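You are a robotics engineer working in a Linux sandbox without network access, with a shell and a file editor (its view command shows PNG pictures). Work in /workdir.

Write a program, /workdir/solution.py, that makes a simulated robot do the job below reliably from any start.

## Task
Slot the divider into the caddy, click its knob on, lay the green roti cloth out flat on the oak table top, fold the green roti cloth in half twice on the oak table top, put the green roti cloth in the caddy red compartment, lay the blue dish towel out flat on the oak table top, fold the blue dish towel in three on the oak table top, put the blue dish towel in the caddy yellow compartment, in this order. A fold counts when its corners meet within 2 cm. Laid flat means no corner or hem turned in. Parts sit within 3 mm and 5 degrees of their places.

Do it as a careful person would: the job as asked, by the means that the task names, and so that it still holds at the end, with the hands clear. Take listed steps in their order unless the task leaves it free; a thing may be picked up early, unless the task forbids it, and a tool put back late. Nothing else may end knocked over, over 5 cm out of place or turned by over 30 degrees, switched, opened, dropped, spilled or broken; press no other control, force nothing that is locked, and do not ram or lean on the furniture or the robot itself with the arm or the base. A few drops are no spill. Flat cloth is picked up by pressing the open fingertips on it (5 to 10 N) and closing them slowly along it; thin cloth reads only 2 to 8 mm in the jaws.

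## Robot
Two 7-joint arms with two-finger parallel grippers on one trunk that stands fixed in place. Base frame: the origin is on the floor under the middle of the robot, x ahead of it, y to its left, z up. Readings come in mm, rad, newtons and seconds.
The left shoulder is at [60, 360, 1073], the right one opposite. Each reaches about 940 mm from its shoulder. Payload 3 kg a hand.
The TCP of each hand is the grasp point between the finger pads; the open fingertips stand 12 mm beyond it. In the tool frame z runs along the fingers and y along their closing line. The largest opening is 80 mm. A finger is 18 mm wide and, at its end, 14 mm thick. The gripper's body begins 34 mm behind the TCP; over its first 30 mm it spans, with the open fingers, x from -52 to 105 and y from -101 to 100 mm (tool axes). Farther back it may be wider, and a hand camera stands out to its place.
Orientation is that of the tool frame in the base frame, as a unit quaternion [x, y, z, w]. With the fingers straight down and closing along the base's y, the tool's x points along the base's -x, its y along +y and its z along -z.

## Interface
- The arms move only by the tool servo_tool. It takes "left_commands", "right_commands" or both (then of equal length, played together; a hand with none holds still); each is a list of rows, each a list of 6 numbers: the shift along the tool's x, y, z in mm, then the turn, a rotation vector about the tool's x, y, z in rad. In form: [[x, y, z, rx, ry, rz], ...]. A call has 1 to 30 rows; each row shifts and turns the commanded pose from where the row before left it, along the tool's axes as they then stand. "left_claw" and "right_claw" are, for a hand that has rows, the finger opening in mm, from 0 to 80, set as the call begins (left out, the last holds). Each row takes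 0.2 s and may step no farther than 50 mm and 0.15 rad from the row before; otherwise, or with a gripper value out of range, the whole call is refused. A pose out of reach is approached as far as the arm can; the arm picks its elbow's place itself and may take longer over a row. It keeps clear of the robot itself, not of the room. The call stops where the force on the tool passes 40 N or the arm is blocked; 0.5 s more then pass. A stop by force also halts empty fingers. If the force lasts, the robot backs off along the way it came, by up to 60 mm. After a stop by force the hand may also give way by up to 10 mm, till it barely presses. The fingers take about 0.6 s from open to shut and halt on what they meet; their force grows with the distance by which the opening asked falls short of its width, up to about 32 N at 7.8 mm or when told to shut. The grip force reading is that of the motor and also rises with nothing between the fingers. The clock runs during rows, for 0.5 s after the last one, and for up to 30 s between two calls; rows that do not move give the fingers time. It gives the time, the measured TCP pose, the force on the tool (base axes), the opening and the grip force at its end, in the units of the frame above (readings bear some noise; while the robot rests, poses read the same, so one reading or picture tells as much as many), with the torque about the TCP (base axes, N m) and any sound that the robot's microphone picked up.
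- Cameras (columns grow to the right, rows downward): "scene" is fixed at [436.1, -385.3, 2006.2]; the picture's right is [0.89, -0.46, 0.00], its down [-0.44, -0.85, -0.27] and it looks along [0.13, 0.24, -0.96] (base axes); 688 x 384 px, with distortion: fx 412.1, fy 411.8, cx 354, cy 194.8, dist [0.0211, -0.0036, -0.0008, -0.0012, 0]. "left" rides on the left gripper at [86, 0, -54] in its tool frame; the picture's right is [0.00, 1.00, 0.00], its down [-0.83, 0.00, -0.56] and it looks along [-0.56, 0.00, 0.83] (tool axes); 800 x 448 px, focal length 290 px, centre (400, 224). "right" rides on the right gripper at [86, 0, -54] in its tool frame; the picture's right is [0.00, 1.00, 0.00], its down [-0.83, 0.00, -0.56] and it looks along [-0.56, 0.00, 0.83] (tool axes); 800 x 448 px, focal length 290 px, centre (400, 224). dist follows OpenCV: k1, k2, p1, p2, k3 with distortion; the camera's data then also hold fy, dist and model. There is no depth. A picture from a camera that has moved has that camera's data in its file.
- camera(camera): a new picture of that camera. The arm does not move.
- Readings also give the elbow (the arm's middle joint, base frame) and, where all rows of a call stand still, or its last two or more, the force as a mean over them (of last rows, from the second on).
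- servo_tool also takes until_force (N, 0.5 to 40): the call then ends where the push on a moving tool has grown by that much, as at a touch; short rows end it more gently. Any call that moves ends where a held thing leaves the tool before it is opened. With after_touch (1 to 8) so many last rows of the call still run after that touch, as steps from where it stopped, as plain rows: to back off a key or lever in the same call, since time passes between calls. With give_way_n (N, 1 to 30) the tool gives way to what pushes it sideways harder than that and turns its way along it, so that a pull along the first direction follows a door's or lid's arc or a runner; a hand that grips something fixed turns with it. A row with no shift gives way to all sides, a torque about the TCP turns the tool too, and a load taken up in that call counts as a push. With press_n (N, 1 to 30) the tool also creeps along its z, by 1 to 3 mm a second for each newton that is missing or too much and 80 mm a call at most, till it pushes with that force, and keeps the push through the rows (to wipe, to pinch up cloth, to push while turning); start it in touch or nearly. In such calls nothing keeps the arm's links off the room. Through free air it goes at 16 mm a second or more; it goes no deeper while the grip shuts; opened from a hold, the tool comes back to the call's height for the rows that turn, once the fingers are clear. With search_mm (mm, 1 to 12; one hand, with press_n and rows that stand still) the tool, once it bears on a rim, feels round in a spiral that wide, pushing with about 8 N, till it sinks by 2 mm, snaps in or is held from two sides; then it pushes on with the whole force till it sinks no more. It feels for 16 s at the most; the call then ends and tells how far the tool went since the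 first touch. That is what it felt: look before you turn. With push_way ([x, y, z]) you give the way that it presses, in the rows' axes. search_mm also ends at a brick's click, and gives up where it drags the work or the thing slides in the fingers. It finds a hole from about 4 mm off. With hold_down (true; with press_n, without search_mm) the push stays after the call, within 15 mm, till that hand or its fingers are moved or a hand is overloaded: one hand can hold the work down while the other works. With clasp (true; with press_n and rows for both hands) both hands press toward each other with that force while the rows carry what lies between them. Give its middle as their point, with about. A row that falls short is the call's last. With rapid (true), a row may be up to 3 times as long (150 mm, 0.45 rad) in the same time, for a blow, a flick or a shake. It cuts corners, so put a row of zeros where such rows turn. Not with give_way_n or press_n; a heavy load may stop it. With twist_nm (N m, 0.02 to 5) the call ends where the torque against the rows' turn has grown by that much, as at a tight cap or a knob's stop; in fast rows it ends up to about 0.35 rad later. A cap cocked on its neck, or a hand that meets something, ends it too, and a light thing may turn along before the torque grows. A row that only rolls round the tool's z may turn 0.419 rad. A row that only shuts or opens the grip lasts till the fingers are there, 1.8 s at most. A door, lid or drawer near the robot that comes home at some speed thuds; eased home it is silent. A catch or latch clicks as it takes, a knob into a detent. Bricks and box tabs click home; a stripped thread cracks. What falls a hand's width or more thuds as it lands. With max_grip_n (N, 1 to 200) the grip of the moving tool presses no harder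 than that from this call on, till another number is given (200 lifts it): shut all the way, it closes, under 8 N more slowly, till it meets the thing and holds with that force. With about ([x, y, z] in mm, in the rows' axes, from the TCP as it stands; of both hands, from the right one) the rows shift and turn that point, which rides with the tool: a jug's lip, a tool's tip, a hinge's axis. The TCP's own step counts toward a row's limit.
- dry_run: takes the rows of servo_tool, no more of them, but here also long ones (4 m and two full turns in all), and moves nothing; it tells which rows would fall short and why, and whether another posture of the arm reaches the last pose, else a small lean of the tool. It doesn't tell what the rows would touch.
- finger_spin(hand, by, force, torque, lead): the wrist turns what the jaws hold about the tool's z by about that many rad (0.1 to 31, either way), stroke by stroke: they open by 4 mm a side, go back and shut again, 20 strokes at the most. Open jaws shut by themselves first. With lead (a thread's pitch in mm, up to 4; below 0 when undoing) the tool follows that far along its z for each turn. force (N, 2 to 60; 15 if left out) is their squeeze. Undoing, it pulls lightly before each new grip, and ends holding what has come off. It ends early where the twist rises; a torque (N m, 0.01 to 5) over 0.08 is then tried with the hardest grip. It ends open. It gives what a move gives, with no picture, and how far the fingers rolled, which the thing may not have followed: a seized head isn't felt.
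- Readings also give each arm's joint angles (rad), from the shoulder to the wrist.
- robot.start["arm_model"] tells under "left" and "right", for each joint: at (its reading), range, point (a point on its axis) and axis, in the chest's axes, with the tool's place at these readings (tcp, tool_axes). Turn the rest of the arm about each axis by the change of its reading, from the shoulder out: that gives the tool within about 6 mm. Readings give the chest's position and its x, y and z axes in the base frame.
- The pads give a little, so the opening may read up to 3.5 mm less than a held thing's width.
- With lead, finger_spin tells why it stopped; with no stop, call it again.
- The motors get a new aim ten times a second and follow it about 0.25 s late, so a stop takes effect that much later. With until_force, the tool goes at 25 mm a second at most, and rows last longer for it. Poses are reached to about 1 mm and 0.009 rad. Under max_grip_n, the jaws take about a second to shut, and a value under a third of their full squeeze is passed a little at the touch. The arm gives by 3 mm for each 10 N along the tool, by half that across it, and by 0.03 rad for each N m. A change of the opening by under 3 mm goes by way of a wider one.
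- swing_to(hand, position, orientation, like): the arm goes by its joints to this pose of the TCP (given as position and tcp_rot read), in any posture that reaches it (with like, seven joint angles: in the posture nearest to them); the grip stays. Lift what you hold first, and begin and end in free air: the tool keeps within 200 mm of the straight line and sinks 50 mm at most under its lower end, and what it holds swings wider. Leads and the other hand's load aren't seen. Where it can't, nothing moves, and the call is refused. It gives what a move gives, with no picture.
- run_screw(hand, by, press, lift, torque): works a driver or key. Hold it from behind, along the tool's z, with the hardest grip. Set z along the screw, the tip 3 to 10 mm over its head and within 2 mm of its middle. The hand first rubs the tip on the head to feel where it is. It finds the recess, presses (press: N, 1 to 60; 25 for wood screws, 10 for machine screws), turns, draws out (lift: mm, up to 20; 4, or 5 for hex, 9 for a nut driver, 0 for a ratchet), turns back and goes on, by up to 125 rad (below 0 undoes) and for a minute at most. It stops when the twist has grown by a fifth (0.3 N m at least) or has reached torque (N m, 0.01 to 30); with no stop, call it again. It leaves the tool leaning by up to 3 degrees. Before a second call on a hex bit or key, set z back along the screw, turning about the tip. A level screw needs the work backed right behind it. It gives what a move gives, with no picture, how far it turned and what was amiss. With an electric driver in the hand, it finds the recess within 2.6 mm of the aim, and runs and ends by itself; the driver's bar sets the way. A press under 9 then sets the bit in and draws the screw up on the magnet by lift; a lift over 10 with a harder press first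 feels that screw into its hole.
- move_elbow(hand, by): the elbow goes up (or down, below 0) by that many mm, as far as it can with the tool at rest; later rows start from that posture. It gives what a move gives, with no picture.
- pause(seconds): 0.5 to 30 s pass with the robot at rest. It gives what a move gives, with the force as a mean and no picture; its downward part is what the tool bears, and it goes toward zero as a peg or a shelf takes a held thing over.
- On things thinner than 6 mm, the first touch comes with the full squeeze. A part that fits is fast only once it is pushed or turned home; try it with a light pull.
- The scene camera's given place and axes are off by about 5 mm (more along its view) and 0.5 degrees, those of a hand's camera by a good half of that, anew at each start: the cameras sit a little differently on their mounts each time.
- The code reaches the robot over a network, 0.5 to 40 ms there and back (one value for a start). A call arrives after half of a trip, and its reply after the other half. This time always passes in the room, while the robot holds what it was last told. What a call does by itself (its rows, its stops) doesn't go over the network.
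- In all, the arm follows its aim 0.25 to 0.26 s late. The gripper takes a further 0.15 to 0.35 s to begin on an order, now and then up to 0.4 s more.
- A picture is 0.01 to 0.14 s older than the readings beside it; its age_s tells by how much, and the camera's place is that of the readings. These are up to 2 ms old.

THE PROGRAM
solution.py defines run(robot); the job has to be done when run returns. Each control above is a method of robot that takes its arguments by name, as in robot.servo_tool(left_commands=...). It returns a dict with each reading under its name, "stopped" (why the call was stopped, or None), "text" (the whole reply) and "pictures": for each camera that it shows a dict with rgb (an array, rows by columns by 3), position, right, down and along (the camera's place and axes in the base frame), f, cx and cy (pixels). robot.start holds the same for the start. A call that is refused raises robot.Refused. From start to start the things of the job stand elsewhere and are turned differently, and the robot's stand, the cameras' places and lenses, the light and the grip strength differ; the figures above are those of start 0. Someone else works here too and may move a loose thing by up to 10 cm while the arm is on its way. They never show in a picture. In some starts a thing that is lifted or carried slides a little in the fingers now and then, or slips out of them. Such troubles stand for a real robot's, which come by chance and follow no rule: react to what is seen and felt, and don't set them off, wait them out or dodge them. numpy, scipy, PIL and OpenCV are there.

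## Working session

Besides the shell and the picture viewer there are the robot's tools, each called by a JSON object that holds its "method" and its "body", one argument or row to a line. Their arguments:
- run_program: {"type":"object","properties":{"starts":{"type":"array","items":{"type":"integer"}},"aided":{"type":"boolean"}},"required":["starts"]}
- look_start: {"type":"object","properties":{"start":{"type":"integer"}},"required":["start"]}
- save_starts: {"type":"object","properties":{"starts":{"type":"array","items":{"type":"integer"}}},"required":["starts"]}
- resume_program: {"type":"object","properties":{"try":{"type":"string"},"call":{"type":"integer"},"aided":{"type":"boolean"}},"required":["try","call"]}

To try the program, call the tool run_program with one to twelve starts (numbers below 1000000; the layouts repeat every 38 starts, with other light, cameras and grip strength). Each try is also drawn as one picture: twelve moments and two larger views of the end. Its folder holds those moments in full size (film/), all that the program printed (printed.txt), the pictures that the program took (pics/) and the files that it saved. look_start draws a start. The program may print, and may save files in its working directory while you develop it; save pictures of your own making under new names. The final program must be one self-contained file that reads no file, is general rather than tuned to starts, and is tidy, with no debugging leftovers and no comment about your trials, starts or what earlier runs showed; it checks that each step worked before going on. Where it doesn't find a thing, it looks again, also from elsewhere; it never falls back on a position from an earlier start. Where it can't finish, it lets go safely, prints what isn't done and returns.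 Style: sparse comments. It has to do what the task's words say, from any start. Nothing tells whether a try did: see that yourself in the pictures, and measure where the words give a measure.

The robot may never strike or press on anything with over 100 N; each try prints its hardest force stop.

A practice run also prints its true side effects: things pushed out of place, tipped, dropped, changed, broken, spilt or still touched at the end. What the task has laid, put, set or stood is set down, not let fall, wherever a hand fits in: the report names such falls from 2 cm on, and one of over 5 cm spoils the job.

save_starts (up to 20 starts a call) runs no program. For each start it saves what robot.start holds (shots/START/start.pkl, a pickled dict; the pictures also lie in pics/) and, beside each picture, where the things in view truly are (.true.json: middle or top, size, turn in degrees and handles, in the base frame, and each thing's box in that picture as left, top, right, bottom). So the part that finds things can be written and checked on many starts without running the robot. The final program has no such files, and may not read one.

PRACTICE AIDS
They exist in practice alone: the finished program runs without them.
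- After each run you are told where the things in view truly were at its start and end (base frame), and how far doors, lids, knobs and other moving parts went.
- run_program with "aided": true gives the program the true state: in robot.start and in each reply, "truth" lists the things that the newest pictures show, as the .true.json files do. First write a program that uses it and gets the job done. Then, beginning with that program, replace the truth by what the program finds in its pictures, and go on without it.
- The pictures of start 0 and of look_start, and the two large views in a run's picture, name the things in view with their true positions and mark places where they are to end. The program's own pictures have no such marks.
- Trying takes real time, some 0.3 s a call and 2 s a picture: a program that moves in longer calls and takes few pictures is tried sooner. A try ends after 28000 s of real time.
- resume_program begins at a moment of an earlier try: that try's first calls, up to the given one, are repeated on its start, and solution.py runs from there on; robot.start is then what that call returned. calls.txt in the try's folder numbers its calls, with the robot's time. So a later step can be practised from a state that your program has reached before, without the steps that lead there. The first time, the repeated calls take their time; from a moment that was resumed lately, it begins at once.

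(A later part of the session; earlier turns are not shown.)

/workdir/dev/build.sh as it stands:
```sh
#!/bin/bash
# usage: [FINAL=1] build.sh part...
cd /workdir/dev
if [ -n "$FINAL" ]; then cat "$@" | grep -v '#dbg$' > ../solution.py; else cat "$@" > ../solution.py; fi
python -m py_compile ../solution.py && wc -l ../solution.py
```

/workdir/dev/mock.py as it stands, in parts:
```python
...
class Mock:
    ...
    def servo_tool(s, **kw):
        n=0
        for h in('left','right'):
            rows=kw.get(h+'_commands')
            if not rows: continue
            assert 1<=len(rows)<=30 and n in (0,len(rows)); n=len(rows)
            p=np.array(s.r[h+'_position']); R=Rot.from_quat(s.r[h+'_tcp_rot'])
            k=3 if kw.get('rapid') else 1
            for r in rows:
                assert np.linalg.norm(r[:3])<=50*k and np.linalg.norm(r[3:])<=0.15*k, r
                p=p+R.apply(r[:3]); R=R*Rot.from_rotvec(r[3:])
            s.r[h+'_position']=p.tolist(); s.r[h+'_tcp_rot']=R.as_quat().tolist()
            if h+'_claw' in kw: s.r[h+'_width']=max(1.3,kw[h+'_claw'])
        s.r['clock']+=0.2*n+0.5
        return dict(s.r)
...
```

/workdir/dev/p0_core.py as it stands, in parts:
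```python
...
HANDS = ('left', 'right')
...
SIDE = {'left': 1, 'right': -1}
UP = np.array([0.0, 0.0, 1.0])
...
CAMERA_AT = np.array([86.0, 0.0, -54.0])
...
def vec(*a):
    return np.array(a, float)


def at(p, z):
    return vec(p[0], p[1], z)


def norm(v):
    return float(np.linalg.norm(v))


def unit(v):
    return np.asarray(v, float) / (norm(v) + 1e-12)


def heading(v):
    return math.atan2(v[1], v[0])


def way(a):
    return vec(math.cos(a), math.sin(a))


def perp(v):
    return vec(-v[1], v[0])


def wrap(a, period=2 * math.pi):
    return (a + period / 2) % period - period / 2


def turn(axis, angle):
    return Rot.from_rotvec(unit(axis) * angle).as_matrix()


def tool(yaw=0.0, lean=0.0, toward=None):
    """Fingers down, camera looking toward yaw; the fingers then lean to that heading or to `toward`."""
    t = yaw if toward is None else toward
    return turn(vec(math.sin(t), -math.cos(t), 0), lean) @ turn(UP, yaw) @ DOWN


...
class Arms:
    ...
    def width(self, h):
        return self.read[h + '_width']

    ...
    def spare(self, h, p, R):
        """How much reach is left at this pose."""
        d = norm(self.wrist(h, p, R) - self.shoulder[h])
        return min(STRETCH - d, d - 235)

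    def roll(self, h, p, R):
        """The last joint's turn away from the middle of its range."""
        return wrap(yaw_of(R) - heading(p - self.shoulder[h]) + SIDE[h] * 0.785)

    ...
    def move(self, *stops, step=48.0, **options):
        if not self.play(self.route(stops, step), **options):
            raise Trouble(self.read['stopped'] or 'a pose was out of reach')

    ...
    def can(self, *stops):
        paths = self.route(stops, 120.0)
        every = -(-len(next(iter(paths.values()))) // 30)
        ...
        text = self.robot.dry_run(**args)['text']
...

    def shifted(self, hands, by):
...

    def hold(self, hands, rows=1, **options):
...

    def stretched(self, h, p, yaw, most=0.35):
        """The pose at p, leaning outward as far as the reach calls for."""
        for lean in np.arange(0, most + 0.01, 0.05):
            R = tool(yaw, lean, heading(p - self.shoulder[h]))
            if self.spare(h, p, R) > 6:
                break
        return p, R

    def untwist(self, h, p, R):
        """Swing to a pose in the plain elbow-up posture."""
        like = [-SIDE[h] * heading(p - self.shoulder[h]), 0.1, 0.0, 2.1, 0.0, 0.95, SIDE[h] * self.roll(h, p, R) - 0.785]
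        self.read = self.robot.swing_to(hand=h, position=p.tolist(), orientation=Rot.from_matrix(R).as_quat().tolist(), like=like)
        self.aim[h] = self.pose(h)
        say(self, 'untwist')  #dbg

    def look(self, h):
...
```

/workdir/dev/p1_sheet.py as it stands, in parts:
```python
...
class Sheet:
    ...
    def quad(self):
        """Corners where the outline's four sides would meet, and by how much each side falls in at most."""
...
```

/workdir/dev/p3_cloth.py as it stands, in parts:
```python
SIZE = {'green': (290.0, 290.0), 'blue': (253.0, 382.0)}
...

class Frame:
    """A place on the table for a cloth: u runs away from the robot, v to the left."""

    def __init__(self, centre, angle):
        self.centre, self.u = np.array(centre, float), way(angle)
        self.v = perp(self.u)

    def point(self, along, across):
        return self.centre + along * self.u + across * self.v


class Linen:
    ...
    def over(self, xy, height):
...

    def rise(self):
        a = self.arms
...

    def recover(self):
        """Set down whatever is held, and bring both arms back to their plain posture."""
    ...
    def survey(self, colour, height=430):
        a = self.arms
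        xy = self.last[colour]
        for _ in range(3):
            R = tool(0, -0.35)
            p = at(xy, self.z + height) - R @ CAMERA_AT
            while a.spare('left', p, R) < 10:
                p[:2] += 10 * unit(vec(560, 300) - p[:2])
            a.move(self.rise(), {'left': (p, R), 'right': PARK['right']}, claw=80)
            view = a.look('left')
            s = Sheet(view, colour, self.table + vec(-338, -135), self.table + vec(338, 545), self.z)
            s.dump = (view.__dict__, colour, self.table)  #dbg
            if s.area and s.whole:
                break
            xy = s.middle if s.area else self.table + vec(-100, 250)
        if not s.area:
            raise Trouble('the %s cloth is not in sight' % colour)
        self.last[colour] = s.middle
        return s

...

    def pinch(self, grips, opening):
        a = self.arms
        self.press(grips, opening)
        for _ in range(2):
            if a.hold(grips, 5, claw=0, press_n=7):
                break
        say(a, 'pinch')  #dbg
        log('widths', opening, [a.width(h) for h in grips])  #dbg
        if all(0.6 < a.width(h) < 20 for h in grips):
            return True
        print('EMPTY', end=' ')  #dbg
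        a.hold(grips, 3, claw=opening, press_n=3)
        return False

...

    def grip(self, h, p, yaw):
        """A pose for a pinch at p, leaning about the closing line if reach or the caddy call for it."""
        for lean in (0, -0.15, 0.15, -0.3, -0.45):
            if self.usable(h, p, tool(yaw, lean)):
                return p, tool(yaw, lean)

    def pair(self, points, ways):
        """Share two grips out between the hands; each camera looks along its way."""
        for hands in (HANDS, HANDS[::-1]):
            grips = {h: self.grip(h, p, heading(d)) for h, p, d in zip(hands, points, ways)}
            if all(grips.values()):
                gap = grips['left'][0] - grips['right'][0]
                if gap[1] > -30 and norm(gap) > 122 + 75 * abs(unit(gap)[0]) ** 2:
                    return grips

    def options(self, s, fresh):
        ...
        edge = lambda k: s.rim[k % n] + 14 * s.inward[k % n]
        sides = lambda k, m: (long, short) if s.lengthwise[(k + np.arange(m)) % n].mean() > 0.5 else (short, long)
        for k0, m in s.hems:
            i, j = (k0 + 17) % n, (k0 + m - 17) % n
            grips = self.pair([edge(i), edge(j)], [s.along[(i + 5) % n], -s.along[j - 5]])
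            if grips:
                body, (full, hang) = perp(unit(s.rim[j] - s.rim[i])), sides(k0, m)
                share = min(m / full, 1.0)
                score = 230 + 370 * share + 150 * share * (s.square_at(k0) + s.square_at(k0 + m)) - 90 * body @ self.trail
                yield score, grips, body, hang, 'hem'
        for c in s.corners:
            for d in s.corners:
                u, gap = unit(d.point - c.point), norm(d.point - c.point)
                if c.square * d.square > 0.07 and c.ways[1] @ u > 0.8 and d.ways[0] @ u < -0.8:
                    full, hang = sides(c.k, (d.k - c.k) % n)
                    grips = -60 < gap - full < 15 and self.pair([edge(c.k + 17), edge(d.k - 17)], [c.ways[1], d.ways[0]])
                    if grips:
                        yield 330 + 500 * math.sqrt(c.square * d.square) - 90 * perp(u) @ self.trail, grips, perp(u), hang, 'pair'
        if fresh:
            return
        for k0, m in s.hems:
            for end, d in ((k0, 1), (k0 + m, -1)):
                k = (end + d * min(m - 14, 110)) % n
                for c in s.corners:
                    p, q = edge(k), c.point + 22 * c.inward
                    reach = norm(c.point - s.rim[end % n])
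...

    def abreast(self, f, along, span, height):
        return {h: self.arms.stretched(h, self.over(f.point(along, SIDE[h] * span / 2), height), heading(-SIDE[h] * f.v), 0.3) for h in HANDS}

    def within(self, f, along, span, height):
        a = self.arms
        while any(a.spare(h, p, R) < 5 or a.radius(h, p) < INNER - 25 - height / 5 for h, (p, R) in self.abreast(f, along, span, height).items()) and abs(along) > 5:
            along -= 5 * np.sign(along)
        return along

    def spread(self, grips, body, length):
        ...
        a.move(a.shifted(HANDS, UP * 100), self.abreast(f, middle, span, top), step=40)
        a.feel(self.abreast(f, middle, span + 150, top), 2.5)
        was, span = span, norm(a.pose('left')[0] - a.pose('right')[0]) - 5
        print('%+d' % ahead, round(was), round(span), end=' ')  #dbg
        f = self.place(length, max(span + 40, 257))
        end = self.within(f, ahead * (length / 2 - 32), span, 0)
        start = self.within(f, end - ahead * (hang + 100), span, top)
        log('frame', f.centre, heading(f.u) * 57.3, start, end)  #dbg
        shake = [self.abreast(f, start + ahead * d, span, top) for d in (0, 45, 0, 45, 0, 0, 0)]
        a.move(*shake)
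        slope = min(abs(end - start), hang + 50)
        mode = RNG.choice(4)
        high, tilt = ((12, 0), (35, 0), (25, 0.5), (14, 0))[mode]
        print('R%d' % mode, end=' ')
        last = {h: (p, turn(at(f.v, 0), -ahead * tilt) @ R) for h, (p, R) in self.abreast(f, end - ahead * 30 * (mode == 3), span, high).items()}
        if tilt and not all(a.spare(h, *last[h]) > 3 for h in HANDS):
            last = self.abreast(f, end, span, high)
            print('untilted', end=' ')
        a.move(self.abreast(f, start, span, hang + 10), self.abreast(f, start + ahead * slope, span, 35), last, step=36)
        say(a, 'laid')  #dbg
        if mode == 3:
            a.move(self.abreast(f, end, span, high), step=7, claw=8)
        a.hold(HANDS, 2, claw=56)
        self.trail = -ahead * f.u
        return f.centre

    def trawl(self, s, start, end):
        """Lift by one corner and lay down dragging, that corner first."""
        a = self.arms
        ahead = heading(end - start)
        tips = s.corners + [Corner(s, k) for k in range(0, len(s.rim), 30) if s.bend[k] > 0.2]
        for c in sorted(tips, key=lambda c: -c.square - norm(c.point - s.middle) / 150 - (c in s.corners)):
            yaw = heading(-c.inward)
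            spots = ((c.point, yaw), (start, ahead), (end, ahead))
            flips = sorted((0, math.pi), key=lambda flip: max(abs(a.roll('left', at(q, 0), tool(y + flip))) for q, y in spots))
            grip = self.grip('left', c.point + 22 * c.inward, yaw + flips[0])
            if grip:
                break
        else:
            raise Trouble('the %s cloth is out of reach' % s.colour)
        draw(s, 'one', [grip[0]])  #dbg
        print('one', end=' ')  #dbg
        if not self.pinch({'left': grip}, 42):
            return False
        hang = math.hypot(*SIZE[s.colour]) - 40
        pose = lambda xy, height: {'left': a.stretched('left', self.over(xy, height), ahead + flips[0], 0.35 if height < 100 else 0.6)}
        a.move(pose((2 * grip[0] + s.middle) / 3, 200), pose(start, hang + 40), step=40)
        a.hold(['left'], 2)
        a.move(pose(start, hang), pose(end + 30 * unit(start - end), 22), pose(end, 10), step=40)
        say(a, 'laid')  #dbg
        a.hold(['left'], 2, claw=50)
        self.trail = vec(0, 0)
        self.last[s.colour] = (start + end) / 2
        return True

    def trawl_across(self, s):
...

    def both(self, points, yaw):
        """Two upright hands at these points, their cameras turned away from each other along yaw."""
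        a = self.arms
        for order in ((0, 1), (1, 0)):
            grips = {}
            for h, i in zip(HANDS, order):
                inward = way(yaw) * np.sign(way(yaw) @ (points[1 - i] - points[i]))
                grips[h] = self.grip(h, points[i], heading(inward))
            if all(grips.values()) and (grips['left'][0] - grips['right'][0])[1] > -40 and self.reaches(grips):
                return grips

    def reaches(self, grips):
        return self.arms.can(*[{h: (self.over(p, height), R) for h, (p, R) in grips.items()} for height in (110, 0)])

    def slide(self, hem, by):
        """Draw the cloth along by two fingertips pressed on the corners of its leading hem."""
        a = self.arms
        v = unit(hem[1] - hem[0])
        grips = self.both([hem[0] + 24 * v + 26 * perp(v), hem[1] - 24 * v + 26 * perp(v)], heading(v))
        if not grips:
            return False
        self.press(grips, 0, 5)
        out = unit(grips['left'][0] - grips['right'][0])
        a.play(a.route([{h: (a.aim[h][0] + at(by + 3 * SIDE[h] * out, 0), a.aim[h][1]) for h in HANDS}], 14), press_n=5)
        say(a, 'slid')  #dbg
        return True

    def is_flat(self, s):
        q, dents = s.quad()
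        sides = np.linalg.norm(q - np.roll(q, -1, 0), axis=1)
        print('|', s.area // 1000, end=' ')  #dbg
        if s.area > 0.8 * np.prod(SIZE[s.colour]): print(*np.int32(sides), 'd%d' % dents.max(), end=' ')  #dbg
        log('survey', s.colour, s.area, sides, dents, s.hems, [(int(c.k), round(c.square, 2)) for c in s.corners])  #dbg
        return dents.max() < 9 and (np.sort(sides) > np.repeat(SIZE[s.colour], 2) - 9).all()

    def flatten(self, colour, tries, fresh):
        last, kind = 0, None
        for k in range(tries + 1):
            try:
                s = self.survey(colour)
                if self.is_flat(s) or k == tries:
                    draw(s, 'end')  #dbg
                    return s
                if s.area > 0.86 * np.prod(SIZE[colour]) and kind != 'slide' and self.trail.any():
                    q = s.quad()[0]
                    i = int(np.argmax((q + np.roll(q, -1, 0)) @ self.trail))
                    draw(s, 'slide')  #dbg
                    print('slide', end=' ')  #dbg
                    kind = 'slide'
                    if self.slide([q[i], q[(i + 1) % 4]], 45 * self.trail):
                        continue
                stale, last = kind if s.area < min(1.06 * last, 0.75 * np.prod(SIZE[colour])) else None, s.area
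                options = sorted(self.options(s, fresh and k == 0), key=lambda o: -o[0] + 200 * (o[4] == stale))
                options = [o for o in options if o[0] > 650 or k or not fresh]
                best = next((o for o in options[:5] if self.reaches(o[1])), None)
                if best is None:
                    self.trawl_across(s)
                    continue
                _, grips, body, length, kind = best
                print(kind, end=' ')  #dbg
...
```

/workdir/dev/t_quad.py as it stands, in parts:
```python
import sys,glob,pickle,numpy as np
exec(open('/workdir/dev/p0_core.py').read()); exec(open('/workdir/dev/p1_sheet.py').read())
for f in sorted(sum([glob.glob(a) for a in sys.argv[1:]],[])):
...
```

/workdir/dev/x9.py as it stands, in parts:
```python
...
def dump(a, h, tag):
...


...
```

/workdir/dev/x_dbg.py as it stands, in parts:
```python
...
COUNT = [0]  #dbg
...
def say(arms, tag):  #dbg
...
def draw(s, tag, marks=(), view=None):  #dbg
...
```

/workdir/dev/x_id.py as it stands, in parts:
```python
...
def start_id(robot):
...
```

```bash
cd /workdir
python - <<'E'
p='/workdir/dev/p0_core.py'; s=open(p).read()
a=s.index("    def stretched(self"); b=s.index("    def untwist")
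s=s[:a]+'''    def stretched(self, h, p, R, most=0.35):
        """The pose, leaning outward as far as the reach calls for."""
        axis = np.cross(p - self.shoulder[h], UP)
        for lean in np.arange(0, most + 0.01, 0.025):
            S = turn(axis, lean) @ R
            if self.spare(h, p, S) > 6:
                break
        return p, S

'''+s[b:]
open(p,'w').write(s)

p='/workdir/dev/p3_cloth.py'; s=open(p).read()
s=s.replace("a.stretched('left', self.over(xy, height), ahead + flips[0], 0.35","a.stretched('left', self.over(xy, height), tool(ahead + flips[0]), 0.35")
s=s.replace('''        for _ in range(3):
            R = tool(0, -0.35)
            p = at(xy, self.z + height) - R @ CAMERA_AT''','''        for higher in (0, 40, 80):
            R = tool(0, -0.35)
            p = at(xy - vec(15, 0), self.z + height + higher) - R @ CAMERA_AT''')
s=s.replace('''    def pinch(self, grips, opening):
        a = self.arms''','''    def pinch(self, grips, opening, least=0.6):
        a = self.arms''')
s=s.replace("if all(0.6 < a.width(h) < 20 for h in grips):","if all(least < a.width(h) < 26 for h in grips):")
s=s.replace("print('EMPTY', end=' ')","print('EMPTY', [a.width(h) for h in grips], end=' ')")
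s=s.replace('''    def grip(self, h, p, yaw):''','''    def grip(self, h, p, yaw, splay=0.0):''').replace("for lean in (0, -0.15, 0.15, -0.3, -0.45):","for lean in (splay, 0, -0.15, 0.15, -0.3, -0.45):")
s=s.replace('''            grips = {h: self.grip(h, p, heading(d)) for h, p, d in zip(hands, points, ways)}
''','''            splay = splay_for(heading(points[1] - points[0]), norm(points[1] - points[0]))
            grips = {h: self.grip(h, p, heading(d), splay) for h, p, d in zip(hands, points, ways)}
''').replace("if gap[1] > -30 and norm(gap) > 122 + 75 * abs(unit(gap)[0]) ** 2:","if gap[1] > -40 and norm(gap) > 122 + 60 * abs(unit(gap)[0]) ** 2:")
s=s.replace('''class Frame:''','''def splay_for(angle, span):
    """How far two hands lean apart so that one arm clears the other."""
    return 0.17 * np.clip((abs(math.cos(angle)) - 0.35) / 0.3, 0, 1) * (span < 310)


class Frame:''')
a=s.index("    def abreast(self"); b=s.index("    def within")
s=s[:a]+'''    def duo(self, centre, angle, span, height, tilt=0.0):
        """Both hands on a line, the left one toward angle, their fingers tilted about it."""
        turned = lambda h: turn(at(way(angle), 0), tilt) @ tool(angle + math.pi * (h == 'left'), splay_for(angle, span))
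        return {h: self.arms.stretched(h, self.over(centre + SIDE[h] * span / 2 * way(angle), height), turned(h), 0.3) for h in HANDS}

    def abreast(self, f, along, span, height, tilt=0.0):
        return self.duo(f.point(along, 0), heading(f.v), span, height, tilt)

'''+s[b:]
a=s.index("        shake = [self"); b=s.index("        a.hold(HANDS, 2, claw=56)")
s=s[:a]+'''        a.move(self.abreast(f, start, span, top))
        a.move(*[self.abreast(f, start + ahead * d, span, top) for d in (110, 0, 110, 0, 0, 0, 0, 0)], step=140, rapid=True)
        slope = min(abs(end - start), hang + 50) - 15
        a.move(self.abreast(f, start, span, hang + 10), self.abreast(f, start + ahead * slope, span, 38, -0.2 * ahead), self.abreast(f, end, span, 25, -0.5 * ahead), step=36)
        say(a, 'laid')  #dbg
'''+s[b:]
s=s.replace("- 90 * body @ self.trail","- 50 * body @ self.trail").replace("- 90 * perp(u) @ self.trail","- 50 * perp(u) @ self.trail")
a=s.index("    def both(self"); b=s.index("    def reaches")
s=s[:a]+s[b:]
a=s.index("    def slide(self"); b=s.index("    def is_flat")
s=s[:a]+s[b:]
a=s.index("                if s.area > 0.86 *"); b=s.index("                stale, last =")
s=s[:a]+s[b:]
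s+='''
    def plan(self, ends, stops):
        """A pinch at two points and the way from there through stops(centre, angle), if the arms can make it."""
        for left, right in sorted((ends, ends[::-1]), key=lambda e: abs(wrap(heading(e[0] - e[1]) - 1.4))):
            centre, angle, span = (left + right) / 2, wrap(heading(left - right) - 1.5) + 1.5, norm(left - right)
            if not -0.45 < angle < 3.4:
                continue
            now = centre, angle, 0.0, 0.0
            poses = [self.duo(centre, angle, span, 0)]
            for stop in stops(centre, angle):
                n = int(abs(stop[1] - now[1]) / 0.13) + 1
                for t in np.arange(1, n + 1) / n:
                    c, ang, height, tilt = (x + (y - x) * t for x, y in zip(now, stop))
                    poses.append(self.duo(c, ang, span, height, tilt))
                now = stop
            if self.arms.can(self.duo(centre, angle, span, 110), *poses):
                return {h: (p[:2], R) for h, (p, R) in poses[0].items()}, poses[1:]

    def drape(self, ends, stops, opening, least):
        a = self.arms
        plan = self.plan(ends, stops)
        if not plan:
            print('NOPLAN', end=' ')  #dbg
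            return False
        grips, poses = plan
        if not any(self.pinch(grips, wider, least) for wider in (opening, opening + 8)):
            return False
        print([a.width(h) for h in grips], end=' ')  #dbg
        for h in HANDS: dump(a, h, 'P' + h[0])  #dbg
        a.move(*poses, step=26)
        dump(a, 'right', 'laid')  #dbg
        a.hold(HANDS, 3, claw=66)
        return True


def crease(q, side, share, inset):
    """Two points on the line that cuts this side of a quadrangle, and the opposite one, at that share."""
    q = np.roll(q, -side, 0)
    a, b = q[0] + share * (q[1] - q[0]), q[3] + share * (q[2] - q[3])
    inset = min(inset, (norm(b - a) - 116) / 2)
    return [a + inset * unit(b - a), b - inset * unit(b - a)]
'''
open(p,'w').write(s)
p='/workdir/dev/x_dbg.py'; s=open(p).read()
s+='''def dump(a, h, tag):  #dbg
    COUNT[0] += 1  #dbg
    v = a.look(h)  #dbg
    cv2.imwrite('c%03d_%s.png' % (COUNT[0], tag), v.rgb[:, :, ::-1])  #dbg
    pickle.dump({k: x for k, x in v.__dict__.items() if k != 'rgb'}, open('c%03d_%s.pkl' % (COUNT[0], tag), 'wb'))  #dbg
'''
open(p,'w').write(s)
E
cat > dev/x11.py <<'E'


def measure(L, colour, tag, height=330):
    s = L.survey(colour, height=height)
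    q, dents = s.quad()
    sides = np.linalg.norm(q - np.roll(q, -1, 0), axis=1)
    print(tag, *np.int32(sides), 'd%d' % dents.max(), end=' ')
    draw(s, tag)
    return q, sides, dents.max()


def lay(end, ahead, angle, hang, tilt=0.0, low=12):
    start = end - ahead * (hang + 35)
    return [(start, angle, hang + 30, 0), (start, angle, hang + 8, 0), (start + ahead * hang, angle, low + 12, tilt / 2), (end, angle, low, tilt)]


TESTS = {'E1a': (1, 44, 12, 0), 'E1b': (1, 60, 20, 0), 'E3': (3, 50, 14, 0), 'E2': (0, 50, 14, 0), 'C': (0.5, 50, 24, 0), 'K': (2.5, 50, 24, 0), 'E1t': (1, 50, 14, 0.8), 'O': (1, 48, 73, 0), 'E3t': (3, 50, 14, 0.8)}


def solo(L, q, name):
    a = L.arms
    side, opening, inset, ctilt = TESTS[name]
    p = q[int(side + 0.5) % 4] if side % 1 else (q[side] + q[(side + 1) % 4]) / 2
    inward = unit(q.mean(0) - p)
    length = 2 * norm(q.mean(0) - p)
    g = p + inset * inward
    yaw = min((heading(perp(inward)), heading(-perp(inward))), key=lambda y: abs(a.roll('right', at(g, 0), tool(y))))
    a.move(L.rise(), {'left': (vec(500, 520, 980), tool(-0.9))})
    if not any(L.pinch({'right': (g, tool(yaw))}, o, 3.0) for o in (opening, opening + 10)):
        return
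    print(a.width('right'), end=' ')
    dump(a, 'right', name + 'pinch')
    pose = lambda xy, z, tilt=0.0: {'right': a.stretched('right', L.over(xy, z), tool(yaw, tilt, heading(-inward)))}
    by = np.clip(vec(570, L.border + 80) - q.mean(0), -50, 50)
    if name == 'O':
        a.move(pose(g, 110), pose(g + by, 110), step=22)
        dump(a, 'right', name + 'hang')
        a.move(pose(g + by, 10), step=16)
        a.hold(['right'], 4, press_n=4)
        a.hold(['right'], 5, press_n=4, claw=opening)
    else:
        hang = length - inset - opening / 2
        end = g + by + 10 * inward
        start = end + inward * (hang + 15)
        a.move(pose(g + inward * hang * 0.3, hang * 0.6, ctilt), pose(g + inward * hang * 0.6, hang + 70, ctilt), pose(start, hang + 70, ctilt), step=24)
        a.hold(['right'], 3)
        dump(a, 'right', name + 'hang')
        a.move(pose(start, hang + 8, ctilt), pose(end + 15 * inward, 34, min(ctilt, 0.4)), pose(end, 24, 0.4), step=20)
        dump(a, 'right', name + 'laid')
        a.hold(['right'], 3, claw=60)
    L.last['green'] = q.mean(0) + by


def green_cycle(L, s, names):
    q = s.quad()[0]
    goal = vec(590, L.border + 50)
    if not L.drape(crease(q, 0, 0.5, 18), lambda c, ang: [(c, ang, 150, 0)] + lay(goal, vec(0, -1), 0.05, 120), 50, 0.6):
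        return
    L.last['green'] = goal + vec(0, 50)
    q, sides, dent = measure(L, 'green', 'half', 370)
    ahead = unit(q[1] + q[2] - q[0] - q[3])
    if not L.drape(crease(q, 0, 0.5, 17), lambda c, ang: [(c, ang, 147, 0)] + lay(c + 45 * ahead, ahead, ang, 117), 56, 2.9):
        return
    L.last['green'] = q.mean(0)
    q, sides, dent = measure(L, 'green', 'quarter', 280)
    for name in names:
        if dent > 16 or sides.max() > 175 or sides.min() < 125:
            break
        solo(L, q, name)
        q, sides, dent = measure(L, 'green', name, 280)


def blue_cycle(L, s, modes):
    a = L.arms
    q = s.quad()[0]
    side = 0 if norm(q[1] - q[0]) > norm(q[2] - q[1]) else 1
    hem = (q[side] + q[side - 1]) / 2
    def arc(c, ang):
        ahead, r = unit(hem - c), norm(hem - c) / 2 - 12.5
        return [(c + ahead * r * (1 - math.cos(t)), ang, (r + 6) * math.sin(t) ** 0.9 + 14 * t / math.pi, 0) for t in np.linspace(0, math.pi, 11)[1:-1]] + [(hem - 50 * ahead, ang, 14, 0)]
    def arc(c, ang):
        ahead, r = unit(hem - c), norm(hem - c) / 2 - 25
        return [(c + ahead * r * (1 - math.cos(t)), ang, (r + 12) * math.sin(t) ** 0.9, 0) for t in np.linspace(0, math.pi, 11)[1:-1]] + [(c + ahead * 2 * r, ang, 14, 0)]
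    if not L.drape(crease(q, side, 2 / 3, 18), arc, 50, 0.6):
        return
    body = unit(q.mean(0) - hem)
    L.last['blue'] = hem + 85 * body
    q, sides, dent = measure(L, 'blue', 'thirds', 360)
    for opening, inset, tilt, edge in modes:
        if dent > 25:
            break
        i = 0 if sides[0] < sides[1] else 1
        out = body * edge
        w = (sides[i] + sides[i + 2]) / 2
        share = 1 - inset / w if (q[i + 1] - q[i]) @ out > 0 else inset / w
        by = np.clip(vec(590, L.border + 110) - q.mean(0), -90, 90)
        hang = w - inset - opening / 2
        sign = lambda ang: -1 if perp(way(ang)) @ out < 0 else 1
        if L.drape(crease(q, i, share, 20), lambda c, ang: [(c - out * 30, ang, 55, 0), (c - out * 50, ang, hang + 70, 0), (c + by - out * (hang + 35), ang, hang + 70, 0)] + lay(c + by, out, ang, hang, tilt * sign(ang), 24), opening, 2.9):
            L.last['blue'] = q.mean(0) + by
        q, sides, dent = measure(L, 'blue', 'move%d_%d_%d' % (opening, tilt * 10, edge), 360)


def run(robot):
    t0 = time.time()
    a = Arms(robot)
    T = {t['name']: t for t in robot.start['truth']}
    tc = np.array(T['oak table top']['top'][:2])
    L = Linen(a, tc, 730.0)
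    L.last = {'green': tc + vec(-190, 370), 'blue': tc + vec(80, 280)}
    sid = start_id(robot)
    colour = 'blue' if sid in (15, 20, 22, 36) else 'green'
    try:
        if colour == 'green':
            L.trawl_across(L.survey('green'))
            L.trawl(L.survey('blue'), vec(430, tc[1] + 460), vec(830, tc[1] + 460))
        else:
            s = L.survey('green')
            L.pinch({'left': (s.middle, tool(0))}, 70)
            a.move(a.shifted(['left'], UP * 250), {'left': (vec(800, tc[1] + 490, 1000), tool(0))}, {'left': (vec(830, tc[1] + 500, 800), tool(0))})
            a.hold(['left'], 2, claw=80)
    except Trouble as e:
        print('TROUBLE', e)
        L.recover()
    greens = {0: ('E1a E3 O', 'K E1b E2'), 2: ('E1b E1t C', 'E3t O E1a'), 3: ('E3 E1a K', 'E1t E2 C'), 4: ('E1t O E2', 'C E3 E1b'), 5: ('O E1b E3t', 'E1a C K'), 8: ('E2 E3t E1a', 'E1b K O'), 30: ('C E2 E1t', 'O E1t E3'), 6: ('K C E1b', 'E3 E1a E3t')}
    blues = {15: ((50, 14, 0.4, 1), (50, 14, 0, 1), (50, 14, 0.4, -1)), 20: ((60, 20, 0.4, 1), (50, 14, 0.4, -1), (60, 20, 0, 1)), 22: ((50, 14, 0, 1), (60, 20, 0.4, -1), (44, 12, 0.4, 1)), 36: ((44, 12, 0.4, 1), (60, 20, 0.4, 1), (50, 14, 0, -1))}
    for cycle in range(2):
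        if a.read['clock'] > 330:
            break
        s = L.flatten(colour, 7, colour == 'blue' and cycle == 0)
        print()
        if s.area > 0.9 * np.prod(SIZE[colour]):
            try:
                green_cycle(L, s, greens[sid][cycle].split()) if colour == 'green' else blue_cycle(L, s, blues[sid][::1 - 2 * cycle])
            except Trouble as e:
                print('TROUBLE', e)
                L.recover()
        print()
    print('real', round(time.time() - t0))
E
bash dev/build.sh p0_core.py x_id.py x_dbg.py p1_sheet.py p3_cloth.py x11.py && sed -i 's/max(1.3,kw/max(3.3,kw/' dev/mock.py && python dev/mock.py 012_start0 012_start30 012_start22 012_start36 2>&1 | cut -c1-500
```

```text
841 ../solution.py
== 012_start0
one one | 31 skew -1 289 434 | 56 hem +1 191 336 | 81 280 281 288 285 d6 hem -1 237 382 | 83 286 287 289 290 d2 
[3.3, 3.3] half 144 141 164 172 d9 [3.3, 3.3] quarter 128 143 124 169 d24 
| 20 one | 31 one | 31 skew -1 289 434 | 56 hem +1 191 336 | 81 280 281 288 285 d6 hem -1 237 382 | 83 286 287 289 290 d2 
[3.3, 3.3] half 144 141 164 172 d9 [3.3, 3.3] quarter 128 143 124 169 d24 
real 10
clock 350.9000000000002
== 012_start30
one one | 37 hem +1 172 317 | 67 278 225 274 261 d5 hem -1 234 379 | 58 hem -1 226 371 | 51 hem -1 209 354 | 76 283 287 284 254 d6 hem +1 237 382 | 79 290 293 285 255 d7 hem -1 245 390 | 84 285 289 290 291 d5 
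[3.3, 3.3] half 133 153 169 154 d10 [3.3, 3.3] quarter 144 144 136 151 d5 3.3 C 159 149 145 130 d12 3.3 E2 178 174 158 172 d38 
| 37 hem +1 172 317 | 67 278 225 274 261 d5 hem -1 234 379 | 58 hem -1 226 371 | 51 hem -1 209 354 | 76 283 287 284 254 d6 hem +1 237 382 | 79 290 293 285 255 d7 hem -1 245 390 | 84 285 289 290 291 d5 
[3.3, 3.3] half 133 153 169 154 d10 [3.3, 3.3] quarter 144 144 136 151 d5 3.3 O 159 149 145 130 d12 3.3 E1t 178 174 158 172 d38 
real 17
clock 575.8000000000002
== 012_start22
TROUBLE the green cloth is not in sight
| 43 one | 100 254 388 262 386 d5 
[3.3, 3.3] thirds 172 232 172 232 d99 
| 27 one | 43 skew +1 379 524 | 43 hem -1 170 315 | 100 254 388 262 386 d5 
[3.3, 3.3] thirds 172 232 172 232 d99 
real 8
clock 164.39999999999998
== 012_start36
| 97 248 387 255 379 d4 
[3.3, 3.3] thirds 114 143 137 277 d34 
| 40 skew +1 312 457 | 48 pair -1 168 313 | 97 248 387 255 379 d4 
[3.3, 3.3] thirds 114 143 137 277 d34 
real 5
clock 121.39999999999998
```

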